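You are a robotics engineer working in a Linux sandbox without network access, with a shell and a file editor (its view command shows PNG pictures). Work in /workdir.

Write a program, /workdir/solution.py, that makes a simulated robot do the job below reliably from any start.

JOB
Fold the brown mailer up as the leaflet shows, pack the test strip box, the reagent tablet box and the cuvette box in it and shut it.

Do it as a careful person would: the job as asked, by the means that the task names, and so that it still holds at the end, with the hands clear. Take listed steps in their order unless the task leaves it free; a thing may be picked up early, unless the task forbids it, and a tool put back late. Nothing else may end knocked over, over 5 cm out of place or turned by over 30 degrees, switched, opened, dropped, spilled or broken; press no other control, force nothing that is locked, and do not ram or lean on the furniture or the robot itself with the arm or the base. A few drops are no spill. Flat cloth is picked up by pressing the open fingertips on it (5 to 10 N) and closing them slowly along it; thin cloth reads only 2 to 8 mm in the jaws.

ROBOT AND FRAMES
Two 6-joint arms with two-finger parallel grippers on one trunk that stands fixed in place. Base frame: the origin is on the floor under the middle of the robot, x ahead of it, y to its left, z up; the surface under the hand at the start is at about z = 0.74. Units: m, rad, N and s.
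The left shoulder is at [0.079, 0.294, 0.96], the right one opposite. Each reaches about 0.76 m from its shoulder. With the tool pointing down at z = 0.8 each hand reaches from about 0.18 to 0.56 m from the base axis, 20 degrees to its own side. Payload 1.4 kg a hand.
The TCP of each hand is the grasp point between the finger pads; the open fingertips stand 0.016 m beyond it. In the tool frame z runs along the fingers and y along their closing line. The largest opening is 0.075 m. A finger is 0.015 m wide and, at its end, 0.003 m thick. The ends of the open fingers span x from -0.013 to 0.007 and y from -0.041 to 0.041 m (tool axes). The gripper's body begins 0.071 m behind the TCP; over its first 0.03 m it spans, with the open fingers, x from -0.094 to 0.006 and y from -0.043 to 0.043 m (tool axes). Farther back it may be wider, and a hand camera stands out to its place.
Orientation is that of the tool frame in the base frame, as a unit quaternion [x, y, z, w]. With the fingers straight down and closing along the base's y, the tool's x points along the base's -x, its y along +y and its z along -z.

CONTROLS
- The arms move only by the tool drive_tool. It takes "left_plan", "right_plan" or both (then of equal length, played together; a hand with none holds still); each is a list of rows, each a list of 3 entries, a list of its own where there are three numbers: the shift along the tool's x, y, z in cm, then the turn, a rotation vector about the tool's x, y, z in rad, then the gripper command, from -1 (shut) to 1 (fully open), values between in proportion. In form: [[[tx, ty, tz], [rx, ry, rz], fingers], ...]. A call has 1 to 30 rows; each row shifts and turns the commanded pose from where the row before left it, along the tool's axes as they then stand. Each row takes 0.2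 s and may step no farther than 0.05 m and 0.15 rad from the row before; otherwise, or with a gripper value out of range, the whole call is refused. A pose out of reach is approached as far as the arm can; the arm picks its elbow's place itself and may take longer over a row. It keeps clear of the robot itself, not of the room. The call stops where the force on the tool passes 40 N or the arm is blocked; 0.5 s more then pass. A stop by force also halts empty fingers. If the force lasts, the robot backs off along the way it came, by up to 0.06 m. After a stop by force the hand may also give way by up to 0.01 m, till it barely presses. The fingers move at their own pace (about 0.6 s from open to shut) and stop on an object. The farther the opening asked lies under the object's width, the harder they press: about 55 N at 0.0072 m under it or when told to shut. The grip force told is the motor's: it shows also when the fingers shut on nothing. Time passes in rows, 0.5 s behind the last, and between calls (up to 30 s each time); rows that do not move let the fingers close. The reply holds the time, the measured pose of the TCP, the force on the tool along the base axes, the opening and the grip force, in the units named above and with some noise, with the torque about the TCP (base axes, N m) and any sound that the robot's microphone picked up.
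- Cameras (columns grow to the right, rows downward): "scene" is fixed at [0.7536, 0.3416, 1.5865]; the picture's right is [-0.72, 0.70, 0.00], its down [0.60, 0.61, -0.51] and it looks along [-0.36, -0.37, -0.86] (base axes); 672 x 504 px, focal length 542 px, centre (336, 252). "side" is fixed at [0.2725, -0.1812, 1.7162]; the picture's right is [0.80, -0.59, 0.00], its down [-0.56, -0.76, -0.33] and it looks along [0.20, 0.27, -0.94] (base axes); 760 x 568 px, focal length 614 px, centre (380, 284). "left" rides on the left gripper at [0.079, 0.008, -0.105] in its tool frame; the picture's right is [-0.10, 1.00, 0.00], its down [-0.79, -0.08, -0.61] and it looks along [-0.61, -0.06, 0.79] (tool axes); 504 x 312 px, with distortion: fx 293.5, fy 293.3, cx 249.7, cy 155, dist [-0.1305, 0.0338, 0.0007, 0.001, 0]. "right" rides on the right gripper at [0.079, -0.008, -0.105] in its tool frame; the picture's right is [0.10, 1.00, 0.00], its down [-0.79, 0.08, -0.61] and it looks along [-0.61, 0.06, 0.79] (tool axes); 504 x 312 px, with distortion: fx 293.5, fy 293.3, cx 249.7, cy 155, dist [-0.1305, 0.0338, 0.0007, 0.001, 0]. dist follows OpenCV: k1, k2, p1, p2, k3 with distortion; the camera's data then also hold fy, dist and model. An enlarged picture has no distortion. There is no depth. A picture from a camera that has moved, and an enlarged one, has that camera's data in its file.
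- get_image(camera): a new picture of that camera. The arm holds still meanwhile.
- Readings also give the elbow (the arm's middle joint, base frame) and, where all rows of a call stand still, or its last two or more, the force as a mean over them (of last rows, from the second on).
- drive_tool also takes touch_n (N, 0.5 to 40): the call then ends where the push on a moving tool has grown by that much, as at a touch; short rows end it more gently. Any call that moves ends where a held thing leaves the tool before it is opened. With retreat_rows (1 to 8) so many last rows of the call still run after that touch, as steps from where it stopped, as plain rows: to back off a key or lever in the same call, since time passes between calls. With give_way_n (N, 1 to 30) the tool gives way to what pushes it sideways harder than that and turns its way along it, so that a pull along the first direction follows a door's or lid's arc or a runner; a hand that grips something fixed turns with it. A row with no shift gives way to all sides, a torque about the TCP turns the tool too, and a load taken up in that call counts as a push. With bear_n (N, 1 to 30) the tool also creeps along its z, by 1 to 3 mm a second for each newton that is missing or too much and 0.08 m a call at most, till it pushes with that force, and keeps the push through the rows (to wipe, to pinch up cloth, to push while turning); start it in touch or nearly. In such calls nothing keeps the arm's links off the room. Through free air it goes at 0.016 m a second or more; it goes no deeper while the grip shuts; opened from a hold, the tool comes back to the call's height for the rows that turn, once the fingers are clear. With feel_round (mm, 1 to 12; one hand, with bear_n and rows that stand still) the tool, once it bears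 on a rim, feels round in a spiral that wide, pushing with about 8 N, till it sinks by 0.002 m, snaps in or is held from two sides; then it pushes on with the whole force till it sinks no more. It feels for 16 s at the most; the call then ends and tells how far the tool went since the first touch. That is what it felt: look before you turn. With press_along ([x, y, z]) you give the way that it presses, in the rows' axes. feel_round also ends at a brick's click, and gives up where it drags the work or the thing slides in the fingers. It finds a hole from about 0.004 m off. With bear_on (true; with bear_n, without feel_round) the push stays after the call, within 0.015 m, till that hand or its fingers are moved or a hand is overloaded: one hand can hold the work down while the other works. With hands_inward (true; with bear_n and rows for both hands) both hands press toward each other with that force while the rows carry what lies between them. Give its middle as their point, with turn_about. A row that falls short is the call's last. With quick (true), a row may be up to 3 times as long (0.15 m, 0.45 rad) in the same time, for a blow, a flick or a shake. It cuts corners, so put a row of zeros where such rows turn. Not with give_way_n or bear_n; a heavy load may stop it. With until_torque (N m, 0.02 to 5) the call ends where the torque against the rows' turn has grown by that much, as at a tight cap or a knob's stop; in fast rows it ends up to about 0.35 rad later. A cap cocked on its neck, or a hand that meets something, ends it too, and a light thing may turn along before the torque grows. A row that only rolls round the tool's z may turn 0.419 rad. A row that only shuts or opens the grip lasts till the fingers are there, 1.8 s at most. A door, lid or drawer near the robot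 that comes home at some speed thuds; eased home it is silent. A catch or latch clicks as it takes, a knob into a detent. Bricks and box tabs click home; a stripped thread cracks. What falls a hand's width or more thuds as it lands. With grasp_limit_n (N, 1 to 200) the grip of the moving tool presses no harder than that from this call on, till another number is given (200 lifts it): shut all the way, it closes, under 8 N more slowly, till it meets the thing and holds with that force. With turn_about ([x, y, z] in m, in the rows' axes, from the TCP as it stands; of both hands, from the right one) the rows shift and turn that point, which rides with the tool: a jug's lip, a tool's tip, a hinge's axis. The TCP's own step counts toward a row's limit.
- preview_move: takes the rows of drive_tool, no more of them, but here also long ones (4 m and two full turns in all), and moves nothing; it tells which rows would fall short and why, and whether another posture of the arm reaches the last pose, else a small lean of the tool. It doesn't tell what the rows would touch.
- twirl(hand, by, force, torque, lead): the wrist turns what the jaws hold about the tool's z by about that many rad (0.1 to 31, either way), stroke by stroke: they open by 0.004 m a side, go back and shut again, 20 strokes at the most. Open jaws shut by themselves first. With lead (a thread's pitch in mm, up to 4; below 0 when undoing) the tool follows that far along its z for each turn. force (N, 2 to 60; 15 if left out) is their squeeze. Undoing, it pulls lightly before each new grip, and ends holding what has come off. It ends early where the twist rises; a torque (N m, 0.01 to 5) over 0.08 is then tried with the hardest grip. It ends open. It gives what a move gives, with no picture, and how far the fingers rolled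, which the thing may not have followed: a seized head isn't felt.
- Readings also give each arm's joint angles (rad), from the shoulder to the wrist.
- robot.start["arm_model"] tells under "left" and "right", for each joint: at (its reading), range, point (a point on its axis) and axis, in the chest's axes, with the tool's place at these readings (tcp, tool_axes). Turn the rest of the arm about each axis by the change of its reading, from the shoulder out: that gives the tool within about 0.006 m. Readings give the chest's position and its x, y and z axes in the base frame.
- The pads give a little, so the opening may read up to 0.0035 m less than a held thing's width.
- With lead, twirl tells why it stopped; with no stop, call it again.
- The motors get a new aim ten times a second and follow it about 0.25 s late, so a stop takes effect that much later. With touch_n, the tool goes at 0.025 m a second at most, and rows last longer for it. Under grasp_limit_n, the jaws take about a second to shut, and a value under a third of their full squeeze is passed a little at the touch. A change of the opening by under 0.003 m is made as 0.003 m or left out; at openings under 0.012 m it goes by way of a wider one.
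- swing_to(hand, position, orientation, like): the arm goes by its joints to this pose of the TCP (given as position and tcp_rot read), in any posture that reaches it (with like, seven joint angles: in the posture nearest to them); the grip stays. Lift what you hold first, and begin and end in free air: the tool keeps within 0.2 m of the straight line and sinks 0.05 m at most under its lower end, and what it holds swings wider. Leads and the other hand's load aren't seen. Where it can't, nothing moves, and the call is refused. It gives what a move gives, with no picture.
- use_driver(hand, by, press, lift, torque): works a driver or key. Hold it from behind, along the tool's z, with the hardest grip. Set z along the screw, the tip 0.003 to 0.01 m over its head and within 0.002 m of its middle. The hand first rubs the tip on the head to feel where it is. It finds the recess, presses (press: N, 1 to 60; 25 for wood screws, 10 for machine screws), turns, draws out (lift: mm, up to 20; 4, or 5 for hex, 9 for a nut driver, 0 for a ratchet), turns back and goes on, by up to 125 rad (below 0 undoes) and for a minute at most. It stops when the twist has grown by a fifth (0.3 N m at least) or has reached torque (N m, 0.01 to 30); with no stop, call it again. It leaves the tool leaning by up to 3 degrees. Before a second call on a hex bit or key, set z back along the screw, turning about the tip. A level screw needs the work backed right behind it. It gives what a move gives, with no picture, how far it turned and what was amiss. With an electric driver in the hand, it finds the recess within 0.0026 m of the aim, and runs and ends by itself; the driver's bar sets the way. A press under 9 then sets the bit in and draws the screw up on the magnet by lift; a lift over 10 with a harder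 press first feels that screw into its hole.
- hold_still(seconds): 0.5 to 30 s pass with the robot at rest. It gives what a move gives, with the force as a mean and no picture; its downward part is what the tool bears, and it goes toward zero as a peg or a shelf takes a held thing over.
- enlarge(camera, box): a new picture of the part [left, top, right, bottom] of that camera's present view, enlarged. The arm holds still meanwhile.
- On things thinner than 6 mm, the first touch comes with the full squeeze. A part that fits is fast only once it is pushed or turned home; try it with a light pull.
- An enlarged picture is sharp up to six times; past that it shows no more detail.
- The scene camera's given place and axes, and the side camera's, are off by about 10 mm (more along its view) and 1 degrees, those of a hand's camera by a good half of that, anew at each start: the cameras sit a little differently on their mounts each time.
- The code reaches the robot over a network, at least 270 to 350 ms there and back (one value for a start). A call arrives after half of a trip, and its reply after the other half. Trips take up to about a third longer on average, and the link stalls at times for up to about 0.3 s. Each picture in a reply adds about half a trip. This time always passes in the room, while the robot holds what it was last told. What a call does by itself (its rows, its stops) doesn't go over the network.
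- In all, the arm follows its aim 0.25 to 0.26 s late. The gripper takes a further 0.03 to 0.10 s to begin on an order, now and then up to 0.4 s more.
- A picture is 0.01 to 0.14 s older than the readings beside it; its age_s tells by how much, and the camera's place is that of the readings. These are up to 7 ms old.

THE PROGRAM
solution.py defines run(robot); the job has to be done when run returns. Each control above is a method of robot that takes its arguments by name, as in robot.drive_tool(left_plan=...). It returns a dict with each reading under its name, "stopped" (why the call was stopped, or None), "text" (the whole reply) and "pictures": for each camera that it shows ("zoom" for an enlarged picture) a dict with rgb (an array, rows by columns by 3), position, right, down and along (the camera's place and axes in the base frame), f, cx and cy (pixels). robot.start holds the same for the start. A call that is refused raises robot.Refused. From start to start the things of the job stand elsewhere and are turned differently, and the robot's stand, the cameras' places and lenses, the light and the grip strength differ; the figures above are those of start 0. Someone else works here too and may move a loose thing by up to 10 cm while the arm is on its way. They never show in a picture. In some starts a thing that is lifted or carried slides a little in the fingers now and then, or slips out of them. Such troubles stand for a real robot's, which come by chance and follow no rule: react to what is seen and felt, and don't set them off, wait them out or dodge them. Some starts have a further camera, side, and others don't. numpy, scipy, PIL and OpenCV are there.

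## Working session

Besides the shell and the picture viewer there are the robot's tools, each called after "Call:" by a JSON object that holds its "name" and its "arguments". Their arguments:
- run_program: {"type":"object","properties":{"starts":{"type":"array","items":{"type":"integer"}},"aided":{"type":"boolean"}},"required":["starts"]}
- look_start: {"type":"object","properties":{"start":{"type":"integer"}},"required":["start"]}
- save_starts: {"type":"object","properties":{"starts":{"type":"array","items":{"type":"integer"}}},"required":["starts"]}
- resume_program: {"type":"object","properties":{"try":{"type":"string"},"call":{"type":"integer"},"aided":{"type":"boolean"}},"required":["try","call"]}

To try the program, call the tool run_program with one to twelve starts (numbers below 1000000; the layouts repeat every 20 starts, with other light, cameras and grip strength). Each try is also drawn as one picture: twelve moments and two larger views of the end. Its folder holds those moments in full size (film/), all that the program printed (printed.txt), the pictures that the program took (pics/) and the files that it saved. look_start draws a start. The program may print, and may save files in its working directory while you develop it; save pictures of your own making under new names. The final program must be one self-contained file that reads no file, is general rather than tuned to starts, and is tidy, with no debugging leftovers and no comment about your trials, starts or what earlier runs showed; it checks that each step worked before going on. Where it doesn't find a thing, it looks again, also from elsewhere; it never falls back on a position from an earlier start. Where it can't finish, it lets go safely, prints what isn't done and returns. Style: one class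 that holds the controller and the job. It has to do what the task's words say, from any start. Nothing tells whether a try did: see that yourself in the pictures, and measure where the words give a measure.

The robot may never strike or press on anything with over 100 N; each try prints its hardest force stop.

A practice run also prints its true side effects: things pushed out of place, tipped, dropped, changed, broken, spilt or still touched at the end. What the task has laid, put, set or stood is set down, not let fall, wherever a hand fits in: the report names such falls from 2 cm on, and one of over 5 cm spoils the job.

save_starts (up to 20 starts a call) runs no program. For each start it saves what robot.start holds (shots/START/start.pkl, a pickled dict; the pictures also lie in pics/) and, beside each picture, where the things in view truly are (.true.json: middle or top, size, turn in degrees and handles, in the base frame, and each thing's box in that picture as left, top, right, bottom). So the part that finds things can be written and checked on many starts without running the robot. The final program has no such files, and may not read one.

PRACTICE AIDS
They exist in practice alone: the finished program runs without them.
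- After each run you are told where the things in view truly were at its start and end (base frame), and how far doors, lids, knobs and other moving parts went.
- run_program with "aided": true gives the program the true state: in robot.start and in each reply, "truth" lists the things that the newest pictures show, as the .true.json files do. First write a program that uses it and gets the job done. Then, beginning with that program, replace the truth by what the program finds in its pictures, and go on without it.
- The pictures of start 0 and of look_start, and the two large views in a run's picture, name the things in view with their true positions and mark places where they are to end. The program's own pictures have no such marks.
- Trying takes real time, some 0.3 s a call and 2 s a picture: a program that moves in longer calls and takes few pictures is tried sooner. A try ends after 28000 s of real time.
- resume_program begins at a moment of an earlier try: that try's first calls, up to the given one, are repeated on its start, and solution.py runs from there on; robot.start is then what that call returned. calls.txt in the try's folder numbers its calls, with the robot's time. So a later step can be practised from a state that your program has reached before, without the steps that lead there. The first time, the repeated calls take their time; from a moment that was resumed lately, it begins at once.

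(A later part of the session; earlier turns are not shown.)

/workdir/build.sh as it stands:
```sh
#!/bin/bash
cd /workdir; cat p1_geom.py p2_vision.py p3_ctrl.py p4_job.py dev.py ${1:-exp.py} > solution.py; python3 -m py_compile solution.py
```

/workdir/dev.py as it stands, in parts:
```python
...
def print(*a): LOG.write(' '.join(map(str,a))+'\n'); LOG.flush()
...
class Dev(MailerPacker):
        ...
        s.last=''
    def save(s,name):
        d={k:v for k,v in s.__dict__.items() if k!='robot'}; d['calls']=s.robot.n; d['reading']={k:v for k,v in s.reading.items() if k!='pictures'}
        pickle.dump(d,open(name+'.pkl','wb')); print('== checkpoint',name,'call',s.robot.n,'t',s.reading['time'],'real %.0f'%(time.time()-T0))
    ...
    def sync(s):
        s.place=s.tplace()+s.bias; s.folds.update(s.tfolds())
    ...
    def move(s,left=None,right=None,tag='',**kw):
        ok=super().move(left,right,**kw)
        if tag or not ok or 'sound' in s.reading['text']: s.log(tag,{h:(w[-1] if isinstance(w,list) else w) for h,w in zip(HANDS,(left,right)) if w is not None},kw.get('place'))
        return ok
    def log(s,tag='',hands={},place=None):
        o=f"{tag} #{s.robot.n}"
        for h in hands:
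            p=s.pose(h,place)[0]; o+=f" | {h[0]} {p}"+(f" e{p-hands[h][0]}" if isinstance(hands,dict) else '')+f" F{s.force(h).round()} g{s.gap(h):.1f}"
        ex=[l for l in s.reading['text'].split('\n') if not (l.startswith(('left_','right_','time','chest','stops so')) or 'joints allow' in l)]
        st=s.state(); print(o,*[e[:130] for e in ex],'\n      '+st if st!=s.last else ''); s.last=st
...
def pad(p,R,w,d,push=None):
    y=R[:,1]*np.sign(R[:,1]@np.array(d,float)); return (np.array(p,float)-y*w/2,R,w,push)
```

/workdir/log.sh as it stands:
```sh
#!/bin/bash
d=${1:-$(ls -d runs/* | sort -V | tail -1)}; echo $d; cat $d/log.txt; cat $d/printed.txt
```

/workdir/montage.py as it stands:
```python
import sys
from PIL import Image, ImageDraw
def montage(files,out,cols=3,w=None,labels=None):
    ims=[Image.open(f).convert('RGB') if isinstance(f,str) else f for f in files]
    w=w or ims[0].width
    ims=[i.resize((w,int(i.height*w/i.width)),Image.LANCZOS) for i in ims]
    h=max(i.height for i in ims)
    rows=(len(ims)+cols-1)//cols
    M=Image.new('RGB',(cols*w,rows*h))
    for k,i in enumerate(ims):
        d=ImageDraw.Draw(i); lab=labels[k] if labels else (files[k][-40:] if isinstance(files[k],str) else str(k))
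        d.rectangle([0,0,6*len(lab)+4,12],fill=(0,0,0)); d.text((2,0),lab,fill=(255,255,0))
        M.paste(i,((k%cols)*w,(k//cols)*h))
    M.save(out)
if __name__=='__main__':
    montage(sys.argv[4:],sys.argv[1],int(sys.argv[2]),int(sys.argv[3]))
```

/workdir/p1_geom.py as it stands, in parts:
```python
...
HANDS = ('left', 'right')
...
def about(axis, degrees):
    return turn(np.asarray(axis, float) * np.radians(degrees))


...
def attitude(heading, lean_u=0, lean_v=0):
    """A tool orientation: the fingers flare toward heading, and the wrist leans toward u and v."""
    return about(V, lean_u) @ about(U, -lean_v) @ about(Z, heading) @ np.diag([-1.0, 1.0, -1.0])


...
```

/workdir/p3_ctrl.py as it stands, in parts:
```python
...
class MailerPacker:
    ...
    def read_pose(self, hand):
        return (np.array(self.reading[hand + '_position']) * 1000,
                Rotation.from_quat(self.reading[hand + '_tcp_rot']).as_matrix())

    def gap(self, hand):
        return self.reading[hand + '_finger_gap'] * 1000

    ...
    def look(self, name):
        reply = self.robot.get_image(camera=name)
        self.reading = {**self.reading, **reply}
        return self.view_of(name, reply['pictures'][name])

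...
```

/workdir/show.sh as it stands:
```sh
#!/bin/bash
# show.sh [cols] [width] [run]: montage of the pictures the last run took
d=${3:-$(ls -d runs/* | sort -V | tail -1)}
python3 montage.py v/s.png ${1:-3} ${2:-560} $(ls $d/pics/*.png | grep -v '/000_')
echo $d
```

Call:
{"name": "resume_program", "arguments": {"try": "019_start16", "call": 18, "aided": true}}

```text
start 16: the program ran to its end; ended at 61 s after 27 calls; force stops 0; side effects: none; picture: runs/022_start16/film.png
truly, at the start (base frame, m): brown mailer middle [0.356, 0.009, 0.741], turned -85.0 degrees; test strip box middle [0.516, 0.378, 0.748], turned 173.0 degrees; brown mailer inside top [0.36, 0.01, 0.743], turned -85.0 degrees; reagent tablet box middle [0.301, 0.296, 0.749], turned -110.0 degrees; cuvette box middle [0.278, -0.244, 0.748], turned -64.0 degrees; brown mailer right outer wall middle [0.367, -0.119, 0.741], turned to -0.0 degrees (shut 90.0, open 0.0); brown mailer right front ear middle [0.284, -0.117, 0.741], turned to -0.0 degrees (shut 90.0, open 0.0); brown mailer right wall top middle [0.371, -0.153, 0.741], turned to 0.0 degrees (shut 90.0, open 0.0); brown mailer left inner wall middle [0.338, 0.204, 0.741], turned to 0.0 degrees (shut 90.0, open 0.0); brown mailer right inner wall middle [0.374, -0.186, 0.741], turned to 0.0 degrees (shut 90.0, open 0.0); brown mailer front wall middle [0.272, 0.002, 0.741], turned to 0.0 degrees (shut 90.0, open 0.0); brown mailer right back ear middle [0.449, -0.102, 0.741], turned to 0.0 degrees (shut 90.0, open 0.0); brown mailer left wall top middle [0.341, 0.171, 0.741], turned to 0.0 degrees (shut 90.0, open 0.0); brown mailer back wall middle [0.44, 0.017, 0.741], turned to -0.0 degrees (shut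 90.0, open 0.0); brown mailer left outer wall middle [0.344, 0.138, 0.741], turned to -0.0 degrees (shut 90.0, open 0.0); brown mailer left back ear middle [0.428, 0.135, 0.741], turned to 0.0 degrees (shut 90.0, open 0.0)
truly, at the end (base frame, m): brown mailer middle [0.361, 0.008, 0.742], turned -85.0 degrees; test strip box middle [0.516, 0.378, 0.748], turned 173.0 degrees; brown mailer inside top [0.365, 0.008, 0.743], turned -85.0 degrees; reagent tablet box middle [0.301, 0.296, 0.749], turned -110.0 degrees; cuvette box middle [0.278, -0.244, 0.748], turned -64.0 degrees; brown mailer front wall middle [0.279, 0.001, 0.751], turned to 19.1 degrees (shut 90.0, open 0.0); brown mailer right front ear middle [0.29, -0.117, 0.751], turned to 0.0 degrees (shut 90.0, open 0.0); brown mailer right outer wall middle [0.372, -0.12, 0.742], turned to 0.2 degrees (shut 90.0, open 0.0); brown mailer right wall top middle [0.375, -0.154, 0.742], turned to -0.1 degrees (shut 90.0, open 0.0); brown mailer left inner wall middle [0.344, 0.204, 0.742], turned to -0.0 degrees (shut 90.0, open 0.0); brown mailer left wall top middle [0.347, 0.17, 0.742], turned to -0.0 degrees (shut 90.0, open 0.0); brown mailer left front ear middle [0.27, 0.119, 0.751], turned to -0.0 degrees (shut 90.0, open 0.0); brown mailer back wall middle [0.445, 0.015, 0.742], turned to -0.1 degrees (shut 90.0, open 0.0); brown mailer right inner wall middle [0.378, -0.187, 0.742], turned to -0.1 degrees (shut 90.0, open 0.0); brown mailer left outer wall middle [0.35, 0.137, 0.742], turned to 0.1 degrees (shut 90.0, open 0.0); brown mailer right back ear middle [0.454, -0.103, 0.742], turned to 0.0 degrees (shut 90.0, open 0.0)
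truly, parts that move: brown mailer right outer wall turns from 90 (shut) to 0 (open) degrees: -0 at the start, -0 to 0.6 on the way, 0.2 at the end; brown mailer right front ear turns from 90 (shut) to 0 (open) degrees: -0 at the start, -0 to -0 on the way, 0 at the end; brown mailer right wall top turns from 90 (shut) to 0 (open) degrees: 0 at the start, -0.1 to 0 on the way, -0.1 at the end; brown mailer left inner wall turns from 90 (shut) to 0 (open) degrees: 0 at the start, 0 to 0 on the way, -0 at the end; brown mailer right inner wall turns from 90 (shut) to 0 (open) degrees: 0 at the start, -0.1 to 0 on the way, -0.1 at the end; brown mailer front wall turns from 90 (shut) to 0 (open) degrees: 0 at the start, 0 to 45.3 on the way, 19.1 at the end; brown mailer right back ear turns from 90 (shut) to 0 (open) degrees: 0 at the start, 0 to 0 on the way, 0 at the end; brown mailer left wall top turns from 90 (shut) to 0 (open) degrees: 0 at the start, 0 to 0 on the way, -0 at the end
```

```bash
cd /workdir; ./log.sh; ./show.sh 2 700
```

```text
runs/022_start16
above #19 | l [  0.7 200.6 149.8] e[ 0.7  0.6 -0.2] F[-2.  0.  1.] g75.0 | r [-81.9 -39.7   8.2] e[1.1 0.3 0.1] F[-1.  0.  2.] g69.9 
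      M[0. 0.] 0deg 
press #21 | r [-87.5 -38.7  -3. ] e[-4.6  1.3 -3.1] F[-1. -0. 19.] g70.2 
squeeze 14 #22 | r [-86.3 -39.4  -3.2] e[-4.9  0.6 -3.4] F[ 0.  2. 20.] g64.8 
      M[-1.  0.] 0deg 
11.5
4 #23 | r [-85.6 -39.5  -0.8] e[-5.2  0.5 -3.3] F[-3. -0. 18.] g64.8 
      M[-1.  0.] 0deg front=4.4
   T [-190. -630.  -80.]
8 #24 | r [-84.7 -39.6   1.2] e[-4.5  0.4 -3.5] F[-2. -0. 18.] g64.5 
      M[-1.  0.] 0deg front=8.6
   T [-130. -710.  -10.]
12 #25 | r [-84.1 -39.8   3.6] e[-4.2  0.2 -3.4] F[-4. -1. 19.] g64.5 
      M[-1.  0.] 0deg front=12.9
   T [-100. -770.   70.]
14 #27 | r [-84.1 -40.    4.6] e[-4.3 -0.  -3.5] F[-3. -0. 17.] g63.0 
      M[-1.  0.] 0deg front=14.7
   T [-140. -680.  -40.]
16 #28 | r [-84.3 -40.    5.7] e[-4.8 -0.  -3.5] F[-4. -1. 18.] g61.5 
      M[-1.  0.] 0deg front=16.9
   T [-110. -660.  -30.]
19 #29 | r [-79.2 -37.7   4.1] e[-0.1  2.3 -6.7] F[ 3.  3. 12.] g33.0 
      M[-5.  1.] 0deg front=1.9
   T [-220. -130.  -80.]
back #30 | r [-83.4 -40.1   9.9] e[-0.4 -0.1  1.8] F[-1. -0.  1.] g69.9 
      M[ 2. -2.] 0deg front=2.4
press #32 | r [-88.  -39.1  -3. ] e[-5.   0.9 -3.1] F[-1.  1. 20.] g69.9 
      M[0. 0.] 0deg front=2.4
squeeze 22 #33 | r [-88.1 -39.3  -2.9] e[-6.7  0.7 -3. ] F[-1.  3. 21.] g57.6 
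      M[0. 1.] 0deg front=4.3
20.7
4 #34 | r [-87.2 -39.6  -0.3] e[-10.4   0.4  -2.7] F[-4. -0. 21.] g57.6 
      M[0. 1.] 0deg front=9.2
   T [ -80. -660.   60.]
8 #35 | r [-86.6 -39.7   2.2] e[-9.9  0.3 -2.2] F[-4. -1. 19.] g57.6 
      M[0. 0.] 0deg front=13.2
   T [-190. -670.  -70.]
12 #36 | r [-85.7 -39.8   3.9] e[-9.3  0.2 -2.5] F[-5. -1. 19.] g57.6 
      M[0. 0.] 0deg front=16.9
   T [ -70. -650.   30.]
14 #38 | r [-85.3 -39.9   4.9] e[-9.   0.1 -2.5] F[-4. -1. 18.] g57.6 
      M[0. 0.] 0deg front=18.7
   T [ -80. -620.  -20.]
16 #39 | r [-84.5 -39.8   5.8] e[-8.5  0.2 -2.6] F[-5. -1. 18.] g57.6 
      M[0. 0.] 0deg front=21.0
   T [-150. -600.    0.]
19 #40 | r [-83.6 -40.2   7.3] e[-7.9 -0.2 -2.6] F[-5. -1. 18.] g57.6 
      M[0. 0.] 0deg front=23.8
   T [ -40. -580.   20.]
22 #41 | r [-82.7 -40.    8.7] e[-7.5 -0.  -2.5] F[-4. -2. 16.] g57.6 
      M[0. 0.] 0deg front=26.7
   T [ -60. -500.   10.]
30 #42 | r [-79.8 -40.5  11.8] e[-6.2 -0.5 -3.2] F[-5. -2. 16.] g57.0 
      M[0. 0.] 0deg front=34.5
   T [ -20. -440.   10.]
40 #43 | r [-76.  -40.4  16.9] e[-5.1 -0.4 -2.3] F[ 0.  3. 16.] g54.3 
      M[0. 0.] 0deg front=45.3
   T [-210. -240.   80.]
open #45 | r [-80.9 -39.8  49.8] e[-3.1  0.2  0.3] F[ 6.  5. -2.] g75.0 
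      M[3. 1.] 0deg front=19.1
runs/022_start16
```

View /workdir/v/s.png

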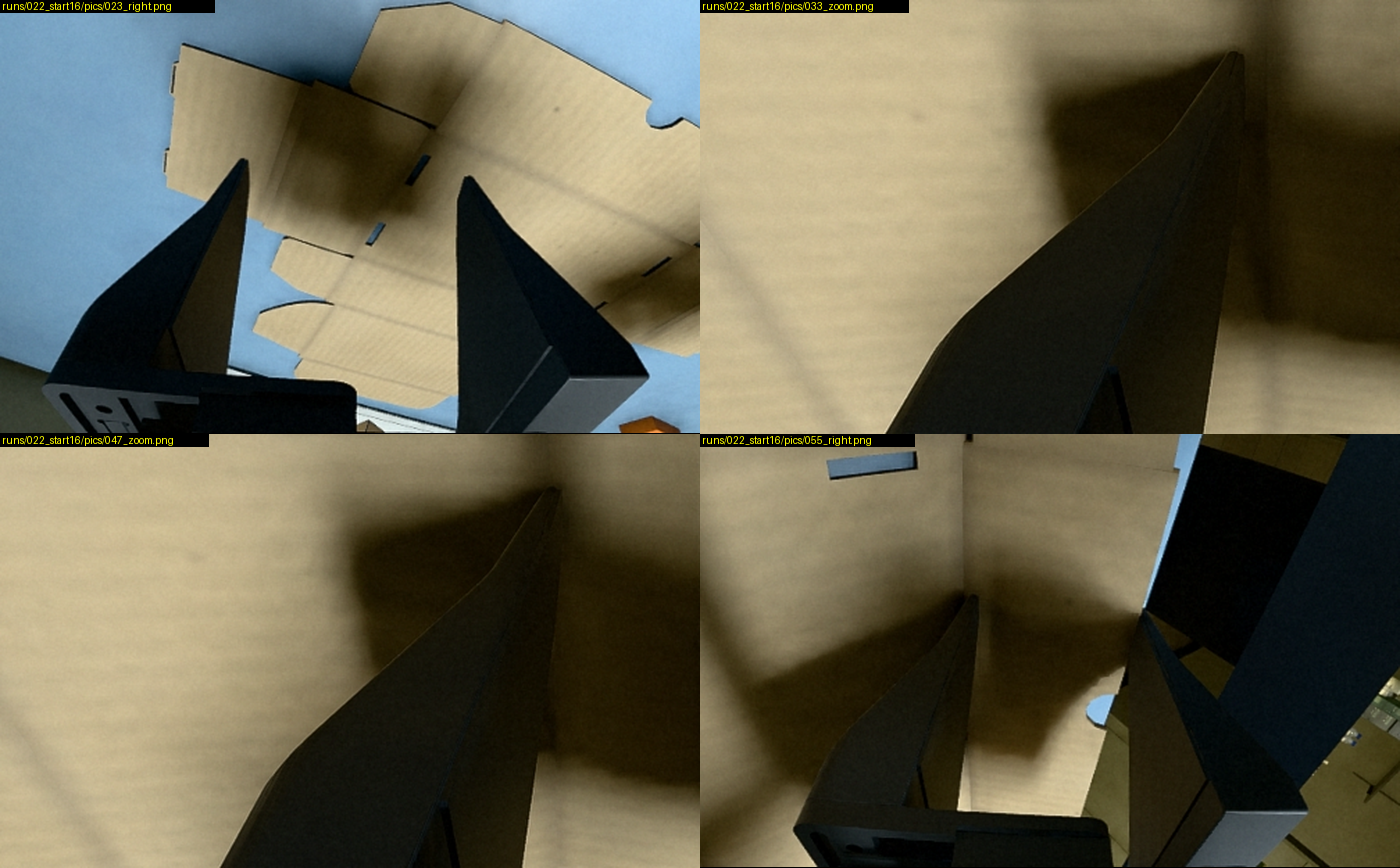

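```bash
cd /workdir
cat >> dev.py <<'E'
def ab(pA,R,w,d,P,grip=None,M=(0,0,0)):
    "finger toward d has its pad tip at pA and presses down with P"
    y=R[:,1]*np.sign(R[:,1]@np.array(d,float)); F=np.array([0,0,-P])
    return (np.array(pA,float)-y*w/2,R,w if grip is None else grip,np.r_[F,np.cross(y*w/2,F)+M])
E
cat > exp.py <<'E'
def run(robot):
    c=Dev(robot,'019_start16/cal.pkl')
    v=-40; pA=np.array([-49,v,1.8]); w=70
    R=lambda a: attitude(90,a-2.8,0)
    c.move(([0,200,150],attitude(0),75),[ab(pA+[0,0,60],R(0),w,U,0),ab(pA+[0,0,8],R(0),w,U,0)])
    c.move(None,[ab(pA+[0,0,1],R(0),w,U,0),ab(pA,R(0),w,U,32,M=(0,-350,0))],step=5,tag='press')
    c.move(None,[ab(pA,R(0),w-4,U,32,0,M=(0,-250,0))]*4,grasp_limit_n=24,tag='squeeze')
    pA[0]=-51
    for a in (10,20,30,40):
        c.move(None,ab(pA,R(a),62,U,26,0),tag=str(a),spin=5)
    g=c.gap('right')
    c.move(None,[ab(pA,R(40),g,U,15,0),ab(pA,R(15),g,U,15,0)],tag='unroll',spin=5)
    c.move(None,[ab(pA,R(15),72,U,15)]*3,tag='open')
    c.robot.hold_still(seconds=5); c.look('right'); c.log('5s')
    c.save('pre')
    for top in (40,40,0):
        c.sync(); a=c.folds['front']; w=62*np.cos(np.radians(a))+3
        c.move(None,[ab(pA+[0,0,3],R(4),w+8,U,0)]*2,tag='back')
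        c.move(None,[ab(pA,R(4),w+4,U,20)]*2+[ab(pA,R(4),w,U,20,0)]*5,grasp_limit_n=15,tag='squeeze')
        g=c.gap('right')
        if g<8: break
        for a in (20,top):
            c.move(None,ab(pA,R(a),g,U,20,0),tag=str(a),spin=5)
        g=c.gap('right')
        c.move(None,[ab(pA,R(top),g+30,U,15)]*4,tag='open')
    c.save('up')
    c.look('right')
E
./build.sh
```

```text
(no output)
```

Call:
{"name": "resume_program", "arguments": {"try": "019_start16", "call": 18, "aided": true}}

```text
start 16: the program ran to its end; ended at 75 s after 27 calls; force stops 0; side effects: kit box front is still touched; picture: runs/023_start16/film.png
truly, at the start (base frame, m): brown mailer middle [0.356, 0.009, 0.741], turned -85.0 degrees; test strip box middle [0.516, 0.378, 0.748], turned 173.0 degrees; brown mailer inside top [0.36, 0.01, 0.743], turned -85.0 degrees; reagent tablet box middle [0.301, 0.296, 0.749], turned -110.0 degrees; cuvette box middle [0.278, -0.244, 0.748], turned -64.0 degrees; brown mailer right outer wall middle [0.367, -0.119, 0.741], turned to -0.0 degrees (shut 90.0, open 0.0); brown mailer right front ear middle [0.284, -0.117, 0.741], turned to -0.0 degrees (shut 90.0, open 0.0); brown mailer right wall top middle [0.371, -0.153, 0.741], turned to 0.0 degrees (shut 90.0, open 0.0); brown mailer left inner wall middle [0.338, 0.204, 0.741], turned to 0.0 degrees (shut 90.0, open 0.0); brown mailer right inner wall middle [0.374, -0.186, 0.741], turned to 0.0 degrees (shut 90.0, open 0.0); brown mailer front wall middle [0.272, 0.002, 0.741], turned to 0.0 degrees (shut 90.0, open 0.0); brown mailer right back ear middle [0.449, -0.102, 0.741], turned to 0.0 degrees (shut 90.0, open 0.0); brown mailer left wall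 top middle [0.341, 0.171, 0.741], turned to 0.0 degrees (shut 90.0, open 0.0); brown mailer back wall middle [0.44, 0.017, 0.741], turned to -0.0 degrees (shut 90.0, open 0.0); brown mailer left outer wall middle [0.344, 0.138, 0.741], turned to -0.0 degrees (shut 90.0, open 0.0); brown mailer left back ear middle [0.428, 0.135, 0.741], turned to 0.0 degrees (shut 90.0, open 0.0)
truly, at the end (base frame, m): brown mailer middle [0.349, 0.013, 0.742], turned -85.0 degrees; test strip box middle [0.516, 0.378, 0.748], turned 173.0 degrees; brown mailer inside top [0.353, 0.014, 0.743], turned -85.0 degrees; reagent tablet box middle [0.301, 0.296, 0.749], turned -110.0 degrees; cuvette box middle [0.278, -0.244, 0.748], turned -64.0 degrees; brown mailer front wall middle [0.265, 0.007, 0.741], turned to 0.0 degrees (shut 90.0, open 0.0); brown mailer right front ear middle [0.276, -0.112, 0.742], turned to 0.2 degrees (shut 90.0, open 0.0); brown mailer right outer wall middle [0.359, -0.115, 0.742], turned to 0.1 degrees (shut 90.0, open 0.0); brown mailer right wall top middle [0.362, -0.149, 0.742], turned to -0.0 degrees (shut 90.0, open 0.0); brown mailer back wall middle [0.434, 0.02, 0.742], turned to -0.1 degrees (shut 90.0, open 0.0); brown mailer right back ear middle [0.441, -0.098, 0.742], turned to 0.0 degrees (shut 90.0, open 0.0); brown mailer left front ear middle [0.257, 0.125, 0.742], turned to 0.2 degrees (shut 90.0, open 0.0); brown mailer left inner wall middle [0.334, 0.209, 0.742], turned to -0.0 degrees (shut 90.0, open 0.0); brown mailer right inner wall middle [0.365, -0.182, 0.742], turned to -0.0 degrees (shut 90.0, open 0.0); brown mailer left wall top middle [0.336, 0.176, 0.742], turned to -0.1 degrees (shut 90.0, open 0.0); brown mailer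 left outer wall middle [0.339, 0.142, 0.742], turned to 0.2 degrees (shut 90.0, open 0.0)
truly, parts that move: brown mailer right outer wall turns from 90 (shut) to 0 (open) degrees: -0 at the start, -0 to 0.2 on the way, 0.1 at the end; brown mailer right front ear turns from 90 (shut) to 0 (open) degrees: -0 at the start, -0 to 0.2 on the way, 0.2 at the end; brown mailer right wall top turns from 90 (shut) to 0 (open) degrees: 0 at the start, 0 to 0 on the way, -0 at the end; brown mailer left inner wall turns from 90 (shut) to 0 (open) degrees: 0 at the start, 0 to 0 on the way, -0 at the end; brown mailer right inner wall turns from 90 (shut) to 0 (open) degrees: 0 at the start, 0 to 0 on the way, -0 at the end; brown mailer front wall turns from 90 (shut) to 0 (open) degrees: 0 at the start, 0 to 0.4 on the way, 0 at the end; brown mailer right back ear turns from 90 (shut) to 0 (open) degrees: 0 at the start, 0 to 0 on the way, 0 at the end; brown mailer left wall top turns from 90 (shut) to 0 (open) degrees: 0 at the start, -0.1 to 0 on the way, -0.1 at the end
```

```bash
cd /workdir; ./log.sh
```

```text
runs/023_start16
press #20 | r [-89.7 -38.4  -3.6] e[-5.8  1.6 -3.7] F[-1. -0. 24.] g69.9 
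      M[0. 0.] 0deg 
squeeze #21 | r [-87.4 -39.5  -3.9] e[-5.5  0.5 -4. ] F[-1.  2. 22.] g63.6 
      M[-1.  0.] 0deg 
10 #22 | r [-82.6 -38.1   1. ] e[-0.8  1.9 -4.7] F[-1. -1. 16.] g39.3 
      M[-2.  1.] 0deg 
20 #23 | r [-74.5 -36.7   1.2] e[ 6.1  3.3 -9.8] F[-3. -2. 10.] g15.0 
      M[-6.  2.] 0deg 
30 #24 | r [-68.9 -34.5  -0.3] e[  9.7   5.5 -16.3] F[-5. -5.  6.] g0.0 
      M[-9.  3.] -1deg 
40 #25 | r [-60.6 -31.3  -1.3] e[ 15.1   8.7 -21.8] F[-3. -1.  5.] g0.0 
      M[-5.  4.] -1deg 
unroll #26 | r [-55.7 -34.8  -0.7] e[-4.7  5.2 -2.5] F[2. 4. 9.] g0.0 
      M[0. 3.] 0deg 
open #27 | r [-91.5 -40.9   8. ] e[-5.3 -0.9 -1.4] F[1. 1. 8.] g72.0 
      M[1. 3.] 0deg 
5s #29 taken 
== checkpoint pre call 29 t 39.1 real 44
back #30 | r [-88.5 -41.4   5.7] e[-1.  -1.4  0.2] F[ 2.  2. -0.] g72.3 
      M[ 1. -0.] 0deg 
squeeze #31 | r [-84.7 -38.5  -0.8] e[-1.2  1.5 -3.3] F[ 2.  0. 13.] g45.6 
      M[-2.  0.] 0deg 
20 #32 | r [-69.3 -36.9   0.4] e[ 3.5  3.1 -8.1] F[-3. -3.  7.] g5.1 
      M[-7.  1.] -1deg 
40 #33 | r [-58.8 -34.4  -1.2] e[ 10.4   5.6 -16.8] F[-5. -4.  7.] g0.0 
      M[-3.  2.] -1deg 
open #34 | r [-66.8 -36.3   7.1] e[-3.8  3.7 -3.8] F[-6. -3.  9.] g29.4 
      M[0. 1.] 0deg 
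back #35 | r [-89.  -41.4   5.3] e[-1.6 -1.4 -0.3] F[ 1.  2. -2.] g72.9 
      M[ 4. -0.] 0deg 
squeeze #36 | r [-82.7 -37.1  -1. ] e[ 0.7  2.9 -3.4] F[ 1. -2. 13.] g37.2 
      M[-1.  0.] 0deg 
20 #37 | r [-66.7 -36.4  -0.4] e[ 2.   3.6 -7.7] F[-2. -3.  9.] g3.9 
      M[-6.  1.] 0deg 
40 #38 | r [-58.1 -35.1  -1.6] e[  7.7   4.9 -14.6] F[-6. -3.  7.] g0.0 
      M[-4.  1.] 0deg 
open #39 | r [-66.5 -36.6   7.5] e[-3.6  3.4 -3.4] F[-2.  1. 10.] g29.4 
      M[0. 1.] 0deg 
back #40 | r [-89.4 -41.    5.8] e[-1.9 -1.   0.2] F[ 2.  2. -1.] g73.5 
      M[ 4. -0.] 0deg 
squeeze #41 | r [-82.  -36.6  -0.9] e[ 1.5  3.4 -3.4] F[ 2.  2. 12.] g33.0 
      M[-1.  0.] 0deg 
20 #42 | r [-70.4 -38.4   1. ] e[-3.6  1.6 -5.7] F[-3. -4.  9.] g11.7 
      M[-3.  0.] 0deg 
0 #43 | r [-69.  -36.5  -1.1] e[-1.5  3.5 -2.1] F[ 2.  3. 15.] g0.0 
      M[-4.  0.] 0deg 
open #44 | r [-60.6 -35.6   0.2] e[ 5.4  4.4 -0.8] F[ 2.  2. 13.] g29.7 
      M[-8. -0.] 0deg 
== checkpoint up call 44 t 74.8 real 105
```

```bash
cd /workdir; cat > exp.py <<'E'
def roll(c,a,w,grip,P,H=0,share=0,v=-40,L=60.5):
    "hand rolled by a about the front crease, outer finger on the wall's edge, fingers w apart"
    Q=about(V,a); R=Q@attitude(90,-2.8,0); hinge=np.array([-54,v,0.3])
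    pB=hinge+Q@[-L,0,-1.5]; y=R[:,1]*np.sign(R[:,1]@U); F=np.array([H,0,-P])
    return (pB+y*w/2,R,grip,np.r_[F,np.cross(y*w*(.5-share),F)+V*(280 if a>12 else a*23)])
def run(robot):
    c=Dev(robot,'019_start16/cal.pkl')
    s=roll(c,0,72,72,0,L=63.5)
    c.move(([0,200,150],attitude(0),75),[(s[0]+[0,0,60],)+s[1:],(s[0]+[0,0,6],)+s[1:]])
    c.move(None,[(s[0]+[0,0,1.5],)+s[1:],roll(c,0,72,72,32,0,.25,L=63.5)],step=5,tag='press')
    c.move(None,[roll(c,0,66,63,34,5,.15)]*3,tag='squeeze');print(c.reading['right_grasp_force'])
    for a,w,g in ((4,66,63),(8,66,63),(12,66,63),(16,62,59.5),(22,62,59.5),(30,61,56.5),(42,61,56.5)):
        c.move(None,roll(c,a,w,g,34 if a<20 else 26,5),tag=str(a),spin=4);print(c.reading['right_grasp_force'])
        if c.gap('right')<50: return
    c.save('rolled')
    c.move(None,roll(c,30,61,56.5,20,0),tag='unroll',spin=4)
    c.move(None,[roll(c,30,66,66,20,0,L=65.5)]*3,tag='open')
    c.robot.hold_still(seconds=5); c.look('right'); c.log('5s')
    c.save('pre')
E
./build.sh
```

```text
(no output)
```

Call:
{"name": "resume_program", "arguments": {"try": "019_start16", "call": 18, "aided": true}}

```text
start 16: the program ran to its end; ended at 47 s after 14 calls; force stops 0; side effects: kit box is still touched; picture: runs/024_start16/film.png
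truly, at the start (base frame, m): brown mailer middle [0.356, 0.009, 0.741], turned -85.0 degrees; test strip box middle [0.516, 0.378, 0.748], turned 173.0 degrees; brown mailer inside top [0.36, 0.01, 0.743], turned -85.0 degrees; reagent tablet box middle [0.301, 0.296, 0.749], turned -110.0 degrees; cuvette box middle [0.278, -0.244, 0.748], turned -64.0 degrees; brown mailer right outer wall middle [0.367, -0.119, 0.741], turned to -0.0 degrees (shut 90.0, open 0.0); brown mailer right front ear middle [0.284, -0.117, 0.741], turned to -0.0 degrees (shut 90.0, open 0.0); brown mailer right wall top middle [0.371, -0.153, 0.741], turned to 0.0 degrees (shut 90.0, open 0.0); brown mailer left inner wall middle [0.338, 0.204, 0.741], turned to 0.0 degrees (shut 90.0, open 0.0); brown mailer right inner wall middle [0.374, -0.186, 0.741], turned to 0.0 degrees (shut 90.0, open 0.0); brown mailer front wall middle [0.272, 0.002, 0.741], turned to 0.0 degrees (shut 90.0, open 0.0); brown mailer right back ear middle [0.449, -0.102, 0.741], turned to 0.0 degrees (shut 90.0, open 0.0); brown mailer left wall top middle [0.341, 0.171, 0.741], turned to 0.0 degrees (shut 90.0, open 0.0); brown mailer back wall middle [0.44, 0.017, 0.741], turned to -0.0 degrees (shut 90.0, open 0.0); brown mailer left outer wall middle [0.344, 0.138, 0.741], turned to -0.0 degrees (shut 90.0, open 0.0); brown mailer left back ear middle [0.428, 0.135, 0.741], turned to 0.0 degrees (shut 90.0, open 0.0)
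truly, at the end (base frame, m): brown mailer middle [0.356, 0.01, 0.742], turned -85.0 degrees; test strip box middle [0.516, 0.378, 0.748], turned 173.0 degrees; brown mailer inside top [0.36, 0.01, 0.743], turned -85.0 degrees; reagent tablet box middle [0.301, 0.296, 0.749], turned -110.0 degrees; cuvette box middle [0.278, -0.244, 0.748], turned -64.0 degrees; brown mailer front wall middle [0.272, 0.002, 0.742], turned to 0.1 degrees (shut 90.0, open 0.0); brown mailer right front ear middle [0.284, -0.116, 0.742], turned to 0.0 degrees (shut 90.0, open 0.0); brown mailer right outer wall middle [0.367, -0.119, 0.742], turned to 0.4 degrees (shut 90.0, open 0.0); brown mailer right wall top middle [0.37, -0.153, 0.742], turned to -0.0 degrees (shut 90.0, open 0.0); brown mailer left front ear middle [0.262, 0.12, 0.742], turned to 0.0 degrees (shut 90.0, open 0.0); brown mailer left inner wall middle [0.338, 0.205, 0.742], turned to -0.0 degrees (shut 90.0, open 0.0); brown mailer back wall middle [0.44, 0.017, 0.742], turned to -0.0 degrees (shut 90.0, open 0.0); brown mailer left wall top middle [0.341, 0.172, 0.742], turned to -0.0 degrees (shut 90.0, open 0.0); brown mailer right inner wall middle [0.373, -0.186, 0.742], turned to -0.0 degrees (shut 90.0, open 0.0); brown mailer right back ear middle [0.449, -0.101, 0.742], turned to 0.0 degrees (shut 90.0, open 0.0); brown mailer left outer wall middle [0.344, 0.138, 0.742], turned to 0.2 degrees (shut 90.0, open 0.0)
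truly, parts that move: brown mailer right outer wall turns from 90 (shut) to 0 (open) degrees: -0 at the start, -0 to 0.4 on the way, 0.4 at the end; brown mailer right front ear turns from 90 (shut) to 0 (open) degrees: -0 at the start, -0 to -0 on the way, 0 at the end; brown mailer right wall top turns from 90 (shut) to 0 (open) degrees: 0 at the start, 0 to 0 on the way, -0 at the end; brown mailer left inner wall turns from 90 (shut) to 0 (open) degrees: 0 at the start, 0 to 0 on the way, -0 at the end; brown mailer right inner wall turns from 90 (shut) to 0 (open) degrees: 0 at the start, 0 to 0 on the way, -0 at the end; brown mailer front wall turns from 90 (shut) to 0 (open) degrees: 0 at the start, 0 to 12.7 on the way, 0.1 at the end; brown mailer right back ear turns from 90 (shut) to 0 (open) degrees: 0 at the start, 0 to 0 on the way, 0 at the end; brown mailer left wall top turns from 90 (shut) to 0 (open) degrees: 0 at the start, 0 to 0 on the way, -0 at the end
```

```bash
cd /workdir; ./log.sh
```

```text
runs/024_start16
press #20 | r [-87.1 -38.9  -3.5] e[-5.6  1.1 -4. ] F[-2. -0. 24.] g72.0 
      M[0. 0.] 0deg 
squeeze #21 | r [-85.2 -39.2  -3.6] e[-3.6  0.8 -4. ] F[-5. -1. 23.] g65.4 
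      M[-2.  0.] 0deg 
13.2
4 #22 | r [-84.8 -39.2  -1.4] e[-3.3  0.8 -3.7] F[-5. -1. 22.] g65.1 
      M[-2.  0.] 0deg front=4.2
12.6
8 #23 | r [-84.3 -39.4   0.7] e[-3.   0.6 -3.6] F[-6.  0. 25.] g65.1 
      M[-2.  0.] 0deg front=8.4
11.7
12 #24 | r [-83.4 -39.6   2.9] e[-2.5  0.4 -3.2] F[-5. -1. 26.] g64.8 
      M[-1.  0.] 0deg front=12.7
10.6
16 #25 | r [-82.4 -39.1   4.3] e[-0.   0.9 -4.2] F[-5. -1. 24.] g59.1 
      M[0. 0.] 0deg 
0.0
22 #26 | r [-80.5 -39.6   7.8] e[ 0.9  0.4 -3.5] F[-5. -1. 19.] g59.1 
0.0
30 #27 | r [-76.3 -40.2  10.1] e[ 3.7 -0.2 -5.2] F[-6. -2. 19.] g55.2 
      M[0. 1.] 0deg 
0.2
42 #28 | r [-71.9 -40.   14. ] e[ 4.4 -0.  -6.4] F[-8. -2. 18.] g54.9 
0.0
== checkpoint rolled call 28 t 37.7 real 27
unroll #29 | r [-79.6 -37.6  11.6] e[ 0.4  2.4 -3.8] F[ 4.  3. 14.] g55.5 
open #30 | r [-83.2 -37.7  13.9] e[-1.1  2.3 -2.8] F[-1. -1. 14.] g65.1 
5s #32 taken 
== checkpoint pre call 32 t 40.4 real 45
```

```bash
cd /workdir; tail -3 runs/022_start16/calls.txt | cut -c1-300; python3 - <<'E'
s=open('dev.py').read()
s=s.replace("    def save(s,name):","""    def resync(s,calls):
        s.robot.n=calls; s.aim={h:s.read_pose(h) for h in HANDS}; s.opening={h:s.gap(h) for h in HANDS}; s.sync()
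    def save(s,name):""")
open('dev.py','w').write(s)
E
cat > exp.py <<'E'
def run(robot):
    c=Dev(robot,'019_start16/cal.pkl'); c.resync(45)
    v=-40; pA=np.array([-51,v,1.8])
    R=lambda a: attitude(90,a,0)
    c.move(None,[ab(pA+[0,0,40],R(2),75,U,0)]*2,tag='back')
    for top in (35,35,35,0):
        c.sync(); a=c.folds['front']; w=max(62*np.cos(np.radians(a))+1,3)
        c.move(None,[ab(pA+[0,0,3],R(2),min(w+12,75),U,0)]*2,tag='back')
        c.move(None,[ab(pA,R(2),min(w+6,75),U,20)]*2+[ab(pA,R(2),w,U,20,0)]*5,grasp_limit_n=12,tag='squeeze')
        g=c.gap('right')
        if g<8: break
        for a in (15,25,top):
            c.move(None,ab(pA,R(a),g,U,20,0),tag=str(a),spin=5); print('   T',np.array(c.reading['right_wrist_torque'])*1000)
        g=c.gap('right')
        c.move(None,[ab(pA,R(top-18),g,U,15,0)],tag='unroll',spin=5)
        c.move(None,[ab(pA,R(top-18),min(g+15,75),U,15)]*3,tag='open')
        c.robot.hold_still(seconds=3); c.look('right'); c.log('3s')
    c.save('up')
    c.look('right')
E
./build.sh
```

```text
43 58.5 s drive_tool
44 58.8 s get_image
45 60.8 s drive_tool
```

Call:
{"name": "resume_program", "arguments": {"try": "022_start16", "call": 45, "aided": true}}

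```text
start 16: the program ran to its end; ended at 99 s after 22 calls; force stops 0; side effects: kit box is still touched; kit box front is still touched; picture: runs/025_start16/film.png
truly, at the start (base frame, m): brown mailer middle [0.356, 0.009, 0.741], turned -85.0 degrees; test strip box middle [0.516, 0.378, 0.748], turned 173.0 degrees; brown mailer inside top [0.36, 0.01, 0.743], turned -85.0 degrees; reagent tablet box middle [0.301, 0.296, 0.749], turned -110.0 degrees; cuvette box middle [0.278, -0.244, 0.748], turned -64.0 degrees; brown mailer right outer wall middle [0.367, -0.119, 0.741], turned to -0.0 degrees (shut 90.0, open 0.0); brown mailer right front ear middle [0.284, -0.117, 0.741], turned to -0.0 degrees (shut 90.0, open 0.0); brown mailer right wall top middle [0.371, -0.153, 0.741], turned to 0.0 degrees (shut 90.0, open 0.0); brown mailer left inner wall middle [0.338, 0.204, 0.741], turned to 0.0 degrees (shut 90.0, open 0.0); brown mailer right inner wall middle [0.374, -0.186, 0.741], turned to 0.0 degrees (shut 90.0, open 0.0); brown mailer front wall middle [0.272, 0.002, 0.741], turned to 0.0 degrees (shut 90.0, open 0.0); brown mailer right back ear middle [0.449, -0.102, 0.741], turned to 0.0 degrees (shut 90.0, open 0.0); brown mailer left wall top middle [0.341, 0.171, 0.741], turned to 0.0 degrees (shut 90.0, open 0.0); brown mailer back wall middle [0.44, 0.017, 0.741], turned to -0.0 degrees (shut 90.0, open 0.0); brown mailer left outer wall middle [0.344, 0.138, 0.741], turned to -0.0 degrees (shut 90.0, open 0.0); brown mailer left back ear middle [0.428, 0.135, 0.741], turned to 0.0 degrees (shut 90.0, open 0.0)
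truly, at the end (base frame, m): brown mailer middle [0.362, 0.012, 0.741], turned -83.0 degrees; test strip box middle [0.516, 0.378, 0.748], turned 173.0 degrees; brown mailer inside top [0.366, 0.012, 0.743], turned -83.0 degrees; reagent tablet box middle [0.301, 0.296, 0.749], turned -110.0 degrees; cuvette box middle [0.278, -0.244, 0.748], turned -64.0 degrees; brown mailer front wall middle [0.309, 0.005, 0.772], turned to 90.5 degrees (shut 90.0, open 0.0); brown mailer right front ear middle [0.322, -0.113, 0.771], turned to 0.0 degrees (shut 90.0, open 0.0); brown mailer right outer wall middle [0.377, -0.117, 0.742], turned to 0.1 degrees (shut 90.0, open 0.0); brown mailer right wall top middle [0.381, -0.15, 0.742], turned to -0.1 degrees (shut 90.0, open 0.0); brown mailer back wall middle [0.446, 0.021, 0.742], turned to -0.0 degrees (shut 90.0, open 0.0); brown mailer right back ear middle [0.458, -0.097, 0.742], turned to 0.0 degrees (shut 90.0, open 0.0); brown mailer left front ear middle [0.295, 0.123, 0.771], turned to -0.0 degrees (shut 90.0, open 0.0); brown mailer left inner wall middle [0.339, 0.206, 0.742], turned to -0.0 degrees (shut 90.0, open 0.0); brown mailer right inner wall middle [0.385, -0.183, 0.742], turned to -0.1 degrees (shut 90.0, open 0.0); brown mailer left wall top middle [0.343, 0.173, 0.742], turned to -0.0 degrees (shut 90.0, open 0.0); brown mailer left outer wall middle [0.347, 0.14, 0.742], turned to 0.1 degrees (shut 90.0, open 0.0)
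truly, parts that move: brown mailer right outer wall turns from 90 (shut) to 0 (open) degrees: -0 at the start, -0 to 0.6 on the way, 0.1 at the end; brown mailer right front ear turns from 90 (shut) to 0 (open) degrees: -0 at the start, -0 to -0 on the way, 0 at the end; brown mailer right wall top turns from 90 (shut) to 0 (open) degrees: 0 at the start, -0.1 to 0 on the way, -0.1 at the end; brown mailer left inner wall turns from 90 (shut) to 0 (open) degrees: 0 at the start, 0 to 0 on the way, -0 at the end; brown mailer right inner wall turns from 90 (shut) to 0 (open) degrees: 0 at the start, -0.1 to 0 on the way, -0.1 at the end; brown mailer front wall turns from 90 (shut) to 0 (open) degrees: 0 at the start, 0 to 118.1 on the way, 90.5 at the end; brown mailer right back ear turns from 90 (shut) to 0 (open) degrees: 0 at the start, 0 to 0 on the way, 0 at the end; brown mailer left wall top turns from 90 (shut) to 0 (open) degrees: 0 at the start, 0 to 0 on the way, -0 at the end
```

```bash
cd /workdir; ./log.sh
```

```text
runs/025_start16
back #46 | r [-86.2 -40.2  42.2] e[ 2.3 -0.2 -0.9] F[ 1.  3. -0.] g75.0 
      M[0. 0.] 0deg front=19.1
back #47 | r [-84.2 -39.7   6.4] e[2.5 0.3 0.4] F[-3. -2.  2.] g72.0 
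squeeze #48 | r [-85.9 -38.4   0.2] e[-5.1  1.6 -2.6] F[-1.  2. 16.] g57.3 
      M[0. 0.] 0deg front=20.1
15 #49 | r [-83.1 -38.7   7.1] e[-4.4  1.3 -2.1] F[-4.  0. 14.] g56.1 
      M[0. 0.] 0deg front=33.5
   T [-100. -340.    0.]
25 #50 | r [-79.9 -39.1  11.2] e[-2.9  0.9 -2.7] F[-6. -2. 12.] g55.5 
      M[0. 0.] 0deg front=43.5
   T [ -80. -320.  -80.]
35 #51 | r [-76.2 -39.3  15.2] e[-1.7  0.7 -3.1] F[-5. -1. 12.] g54.6 
      M[0. 0.] 0deg front=53.9
   T [ -10. -300.   20.]
unroll #52 | r [-82.2 -39.2   9.5] e[-5.1  0.8 -0.3] F[ 0.  3. 12.] g54.6 
      M[0. 0.] 0deg front=36.9
open #53 | r [-86.7 -38.7  10.2] e[-2.4  1.3 -1.8] F[ 1.  3. 10.] g69.0 
      M[0. 0.] 0deg front=25.1
3s #55 taken 
back #56 | r [-83.4 -41.    5.7] e[ 2.1 -1.  -0.3] F[ 1.  1. -1.] g69.6 
      M[ 1. -0.] 0deg front=25.1
squeeze #57 | r [-80.8 -39.8  -0.4] e[-1.3  0.2 -3.2] F[-2. -2. 14.] g48.9 
      M[ 1. -0.] 0deg front=37.3
15 #58 | r [-72.6 -39.5   3.8] e[ 2.   0.5 -4.3] F[-4. -2. 13.] g37.2 
      M[0. 0.] 0deg front=65.7
   T [  70. -340.  -80.]
25 #59 | r [-63.6 -38.5   3.4] e[ 9.5  1.5 -8.7] F[-3. -4.  9.] g20.4 
      M[0. 0.] 0deg front=92.7
   T [ -30. -240. -100.]
35 #60 | r [-55.9 -37.7   0.1] e[ 15.2   2.3 -15.7] F[-6. -4.  7.] g3.3 
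      M[-4.  2.] 1deg front=118.1
   T [-280. -190.  -90.]
unroll #61 | r [-55.6 -39.2   0.3] e[-3.   0.8 -2. ] F[-4. -1.  9.] g2.7 
      M[-4.  2.] 1deg front=107.8
open #62 | r [-61.6 -39.4   2.2] e[-1.9  0.6 -2.3] F[-4. -3.  9.] g18.6 
      M[-3.  2.] 1deg front=91.5
3s #64 taken 
back #65 | r [-55.5 -40.7   5.3] e[ 3.  -0.7  0.3] F[-1. -1.  0.] g14.7 
      M[ 6. -1.] 1deg tilt1 z2 back=1.0 front=75.6
squeeze #66 | r [-51.5 -38.6  -1.7] e[ 1.   1.4 -3.5] F[-3. -1. 17.] g2.7 
      M[4. 2.] 1deg front=90.5
== checkpoint up call 66 t 98.3 real 152
```

```bash
cd /workdir
cat > exp.py <<'E'
def arc(a,r,v,off=1.5):
    return np.array([-54,v,.3])+about(V,a)@[-r,0,-off]
def run(robot):
    c=Dev(robot,'025_start16/up.pkl')
    v=-40; pA=np.array([-48,v,1.8])
    R=lambda a: attitude(90,a,0)
    c.move(None,[ab(pA,R(2),30,U,10),ab(pA,R(2),60,U,10)]+[ab(pA+[5,0,0],R(2),75,U,10)]*2+[ab(pA+[5,0,90],R(2),75,U,0)],grasp_limit_n=200,tag='open')
    c.sync(); RL=attitude(-60,15,35)
    c.move([([40,40,60],RL,0),([40,40,8],RL,0)],([-100,v,90],attitude(90,-10),0))
    c.move([([40,40,3],RL,0),([40,40,2],RL,0,[0,0,-22])],step=5,tag='hold')
    RR=attitude(90,-10,-10)
    for top in (118,135,150,165):
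        c.look('right'); c.sync(); a=c.folds['front']
        c.move(None,[pad(arc(a-15,75,v),RR,6,U)[:2]+(0,),pad(arc(a-15,48,v),RR,6,U)[:2]+(0,)]+[pad(arc(b,48,v),RR,6,U)[:2]+(0,) for b in np.linspace(a,top,8)],tag='top%d'%top,step=10); print('   T',np.array(c.reading['right_wrist_torque'])*1000)
        c.move(None,[pad(arc(b,48,v),RR,6,U)[:2]+(0,) for b in np.linspace(top,50,8)],tag='rest',step=10)
        c.save('f%d'%top)
    c.robot.hold_still(seconds=20); c.look('right'); c.log('20s')
E
./build.sh
```

```text
(no output)
```

Call:
{"name": "resume_program", "arguments": {"try": "025_start16", "call": 66, "aided": true}}

```text
start 16: the program ran to its end; ended at 162 s after 17 calls; force stops 0; side effects: kit box is still touched; picture: runs/026_start16/film.png
truly, at the start (base frame, m): brown mailer middle [0.356, 0.009, 0.741], turned -85.0 degrees; test strip box middle [0.516, 0.378, 0.748], turned 173.0 degrees; brown mailer inside top [0.36, 0.01, 0.743], turned -85.0 degrees; reagent tablet box middle [0.301, 0.296, 0.749], turned -110.0 degrees; cuvette box middle [0.278, -0.244, 0.748], turned -64.0 degrees; brown mailer right outer wall middle [0.367, -0.119, 0.741], turned to -0.0 degrees (shut 90.0, open 0.0); brown mailer right front ear middle [0.284, -0.117, 0.741], turned to -0.0 degrees (shut 90.0, open 0.0); brown mailer right wall top middle [0.371, -0.153, 0.741], turned to 0.0 degrees (shut 90.0, open 0.0); brown mailer left inner wall middle [0.338, 0.204, 0.741], turned to 0.0 degrees (shut 90.0, open 0.0); brown mailer right inner wall middle [0.374, -0.186, 0.741], turned to 0.0 degrees (shut 90.0, open 0.0); brown mailer front wall middle [0.272, 0.002, 0.741], turned to 0.0 degrees (shut 90.0, open 0.0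); brown mailer right back ear middle [0.449, -0.102, 0.741], turned to 0.0 degrees (shut 90.0, open 0.0); brown mailer left wall top middle [0.341, 0.171, 0.741], turned to 0.0 degrees (shut 90.0, open 0.0); brown mailer back wall middle [0.44, 0.017, 0.741], turned to -0.0 degrees (shut 90.0, open 0.0); brown mailer left outer wall middle [0.344, 0.138, 0.741], turned to -0.0 degrees (shut 90.0, open 0.0); brown mailer left back ear middle [0.428, 0.135, 0.741], turned to 0.0 degrees (shut 90.0, open 0.0)
truly, at the end (base frame, m): brown mailer middle [0.365, 0.011, 0.741], turned -83.0 degrees; test strip box middle [0.516, 0.378, 0.748], turned 173.0 degrees; brown mailer inside top [0.369, 0.012, 0.743], turned -83.0 degrees; reagent tablet box middle [0.301, 0.296, 0.749], turned -110.0 degrees; cuvette box middle [0.278, -0.244, 0.748], turned -64.0 degrees; brown mailer front wall middle [0.307, 0.004, 0.771], turned to 81.6 degrees (shut 90.0, open 0.0); brown mailer back wall middle [0.449, 0.021, 0.741], turned to 0.0 degrees (shut 90.0, open 0.0); brown mailer right front ear middle [0.314, -0.113, 0.769], turned to -19.1 degrees (shut 90.0, open 0.0); brown mailer left back ear middle [0.434, 0.139, 0.742], turned to 0.1 degrees (shut 90.0, open 0.0); brown mailer left outer wall middle [0.35, 0.139, 0.742], turned to 0.1 degrees (shut 90.0, open 0.0); brown mailer left wall top middle [0.346, 0.173, 0.742], turned to -0.0 degrees (shut 90.0, open 0.0); brown mailer left front ear middle [0.286, 0.12, 0.769], turned to -19.1 degrees (shut 90.0, open 0.0); brown mailer right outer wall middle [0.38, -0.117, 0.742], turned to 0.1 degrees (shut 90.0, open 0.0); brown mailer lid middle [0.531, 0.031, 0.742], turned to 0.0 degrees (shut 90.0, open 0.0); brown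 mailer left lid wing middle [0.519, 0.14, 0.742], turned to 0.1 degrees (shut 90.0, open 0.0); brown mailer left inner wall middle [0.342, 0.206, 0.742], turned to -0.0 degrees (shut 90.0, open 0.0)
truly, parts that move: brown mailer right outer wall turns from 90 (shut) to 0 (open) degrees: -0 at the start, -0 to 0.2 on the way, 0.1 at the end; brown mailer right front ear turns from 90 (shut) to 0 (open) degrees: -0 at the start, -26.4 to -0 on the way, -19.1 at the end; brown mailer right wall top turns from 90 (shut) to 0 (open) degrees: 0 at the start, -0.1 to 0 on the way, -0.1 at the end; brown mailer left inner wall turns from 90 (shut) to 0 (open) degrees: 0 at the start, 0 to 0 on the way, -0 at the end; brown mailer right inner wall turns from 90 (shut) to 0 (open) degrees: 0 at the start, -0.1 to 0 on the way, -0.1 at the end; brown mailer front wall turns from 90 (shut) to 0 (open) degrees: 0 at the start, 0 to 147.3 on the way, 81.6 at the end; brown mailer right back ear turns from 90 (shut) to 0 (open) degrees: 0 at the start, 0 to 0 on the way, 0 at the end; brown mailer left wall top turns from 90 (shut) to 0 (open) degrees: 0 at the start, 0 to 0 on the way, -0 at the end
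```

```bash
cd /workdir; ./log.sh
```

```text
runs/026_start16
open #67 | r [-78.8 -41.2  91.3] e[ 1.7 -1.2 -1.8] F[-0.  0. -1.] g75.0 
      M[7. 0.] 1deg front=61.1
hold #69 | l [39.4 41.8  0.4] e[-0.6  1.8 -1.6] F[-1.  1. 22.] g0.0 
      M[0. 0.] 0deg front=61.1
top118 #71 | r [-43.  -42.4  41.4] e[-7.3 -2.4 -1.5] F[-7. -3.  2.] g0.0 
      M[0. 0.] 0deg front=108.4
   T [ 20.   0. -30.]
rest #72 | r [-88.  -40.4  34.9] e[ 0.9 -0.4 -0.7] F[ 2.  2. -0.] g0.0 
      M[0. 0.] 0deg front=61.6
== checkpoint f118 call 72 t 113.5 real 95
top135 #74 | r [-32.  -43.1  33.9] e[-7.9 -3.1 -0.9] F[-6. -4.  3.] g0.0 
      M[0. 0.] 0deg front=126.4
   T [-30.  60. -40.]
rest #75 | r [-86.4 -40.3  35.3] e[ 2.5 -0.3 -0.3] F[ 1. -0.  1.] g0.0 
      M[0. 0.] 0deg front=66.5
== checkpoint f135 call 75 t 121.8 real 109
top150 #77 | r [-24.2 -42.5  27.5] e[-8.  -2.5  2.4] F[-7. -1. 11.] g0.0 
      M[0. 0.] 0deg front=139.1 lfe=-7.4 rfe=-7.4
   T [-200.  160.  -60.]
rest #78 | r [-87.  -39.8  36.1] e[2.  0.2 0.5] F[1. 0. 2.] g0.0 
      M[0. 0.] 0deg front=74.5 lfe=-1.0 rfe=-1.0
== checkpoint f150 call 78 t 131.4 real 123
top165 #80 | r [-19.5 -42.8  21.2] e[-8.5 -2.8  7.6] F[-8. -1. 24.] g0.0 
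      M[0. 0.] 0deg front=147.3 lfe=-26.4 rfe=-26.4
   T [-330.  260.  -70.]
rest #81 | r [-86.8 -39.7  34.8] e[ 2.1  0.3 -0.8] F[ 2.  2. -1.] g0.0 
      M[0. 0.] 0deg front=81.7 lfe=-19.1 rfe=-19.1
== checkpoint f165 call 81 t 141.0 real 139
20s #83 taken 
      M[0. 0.] 0deg front=81.6 lfe=-19.1 rfe=-19.1
```

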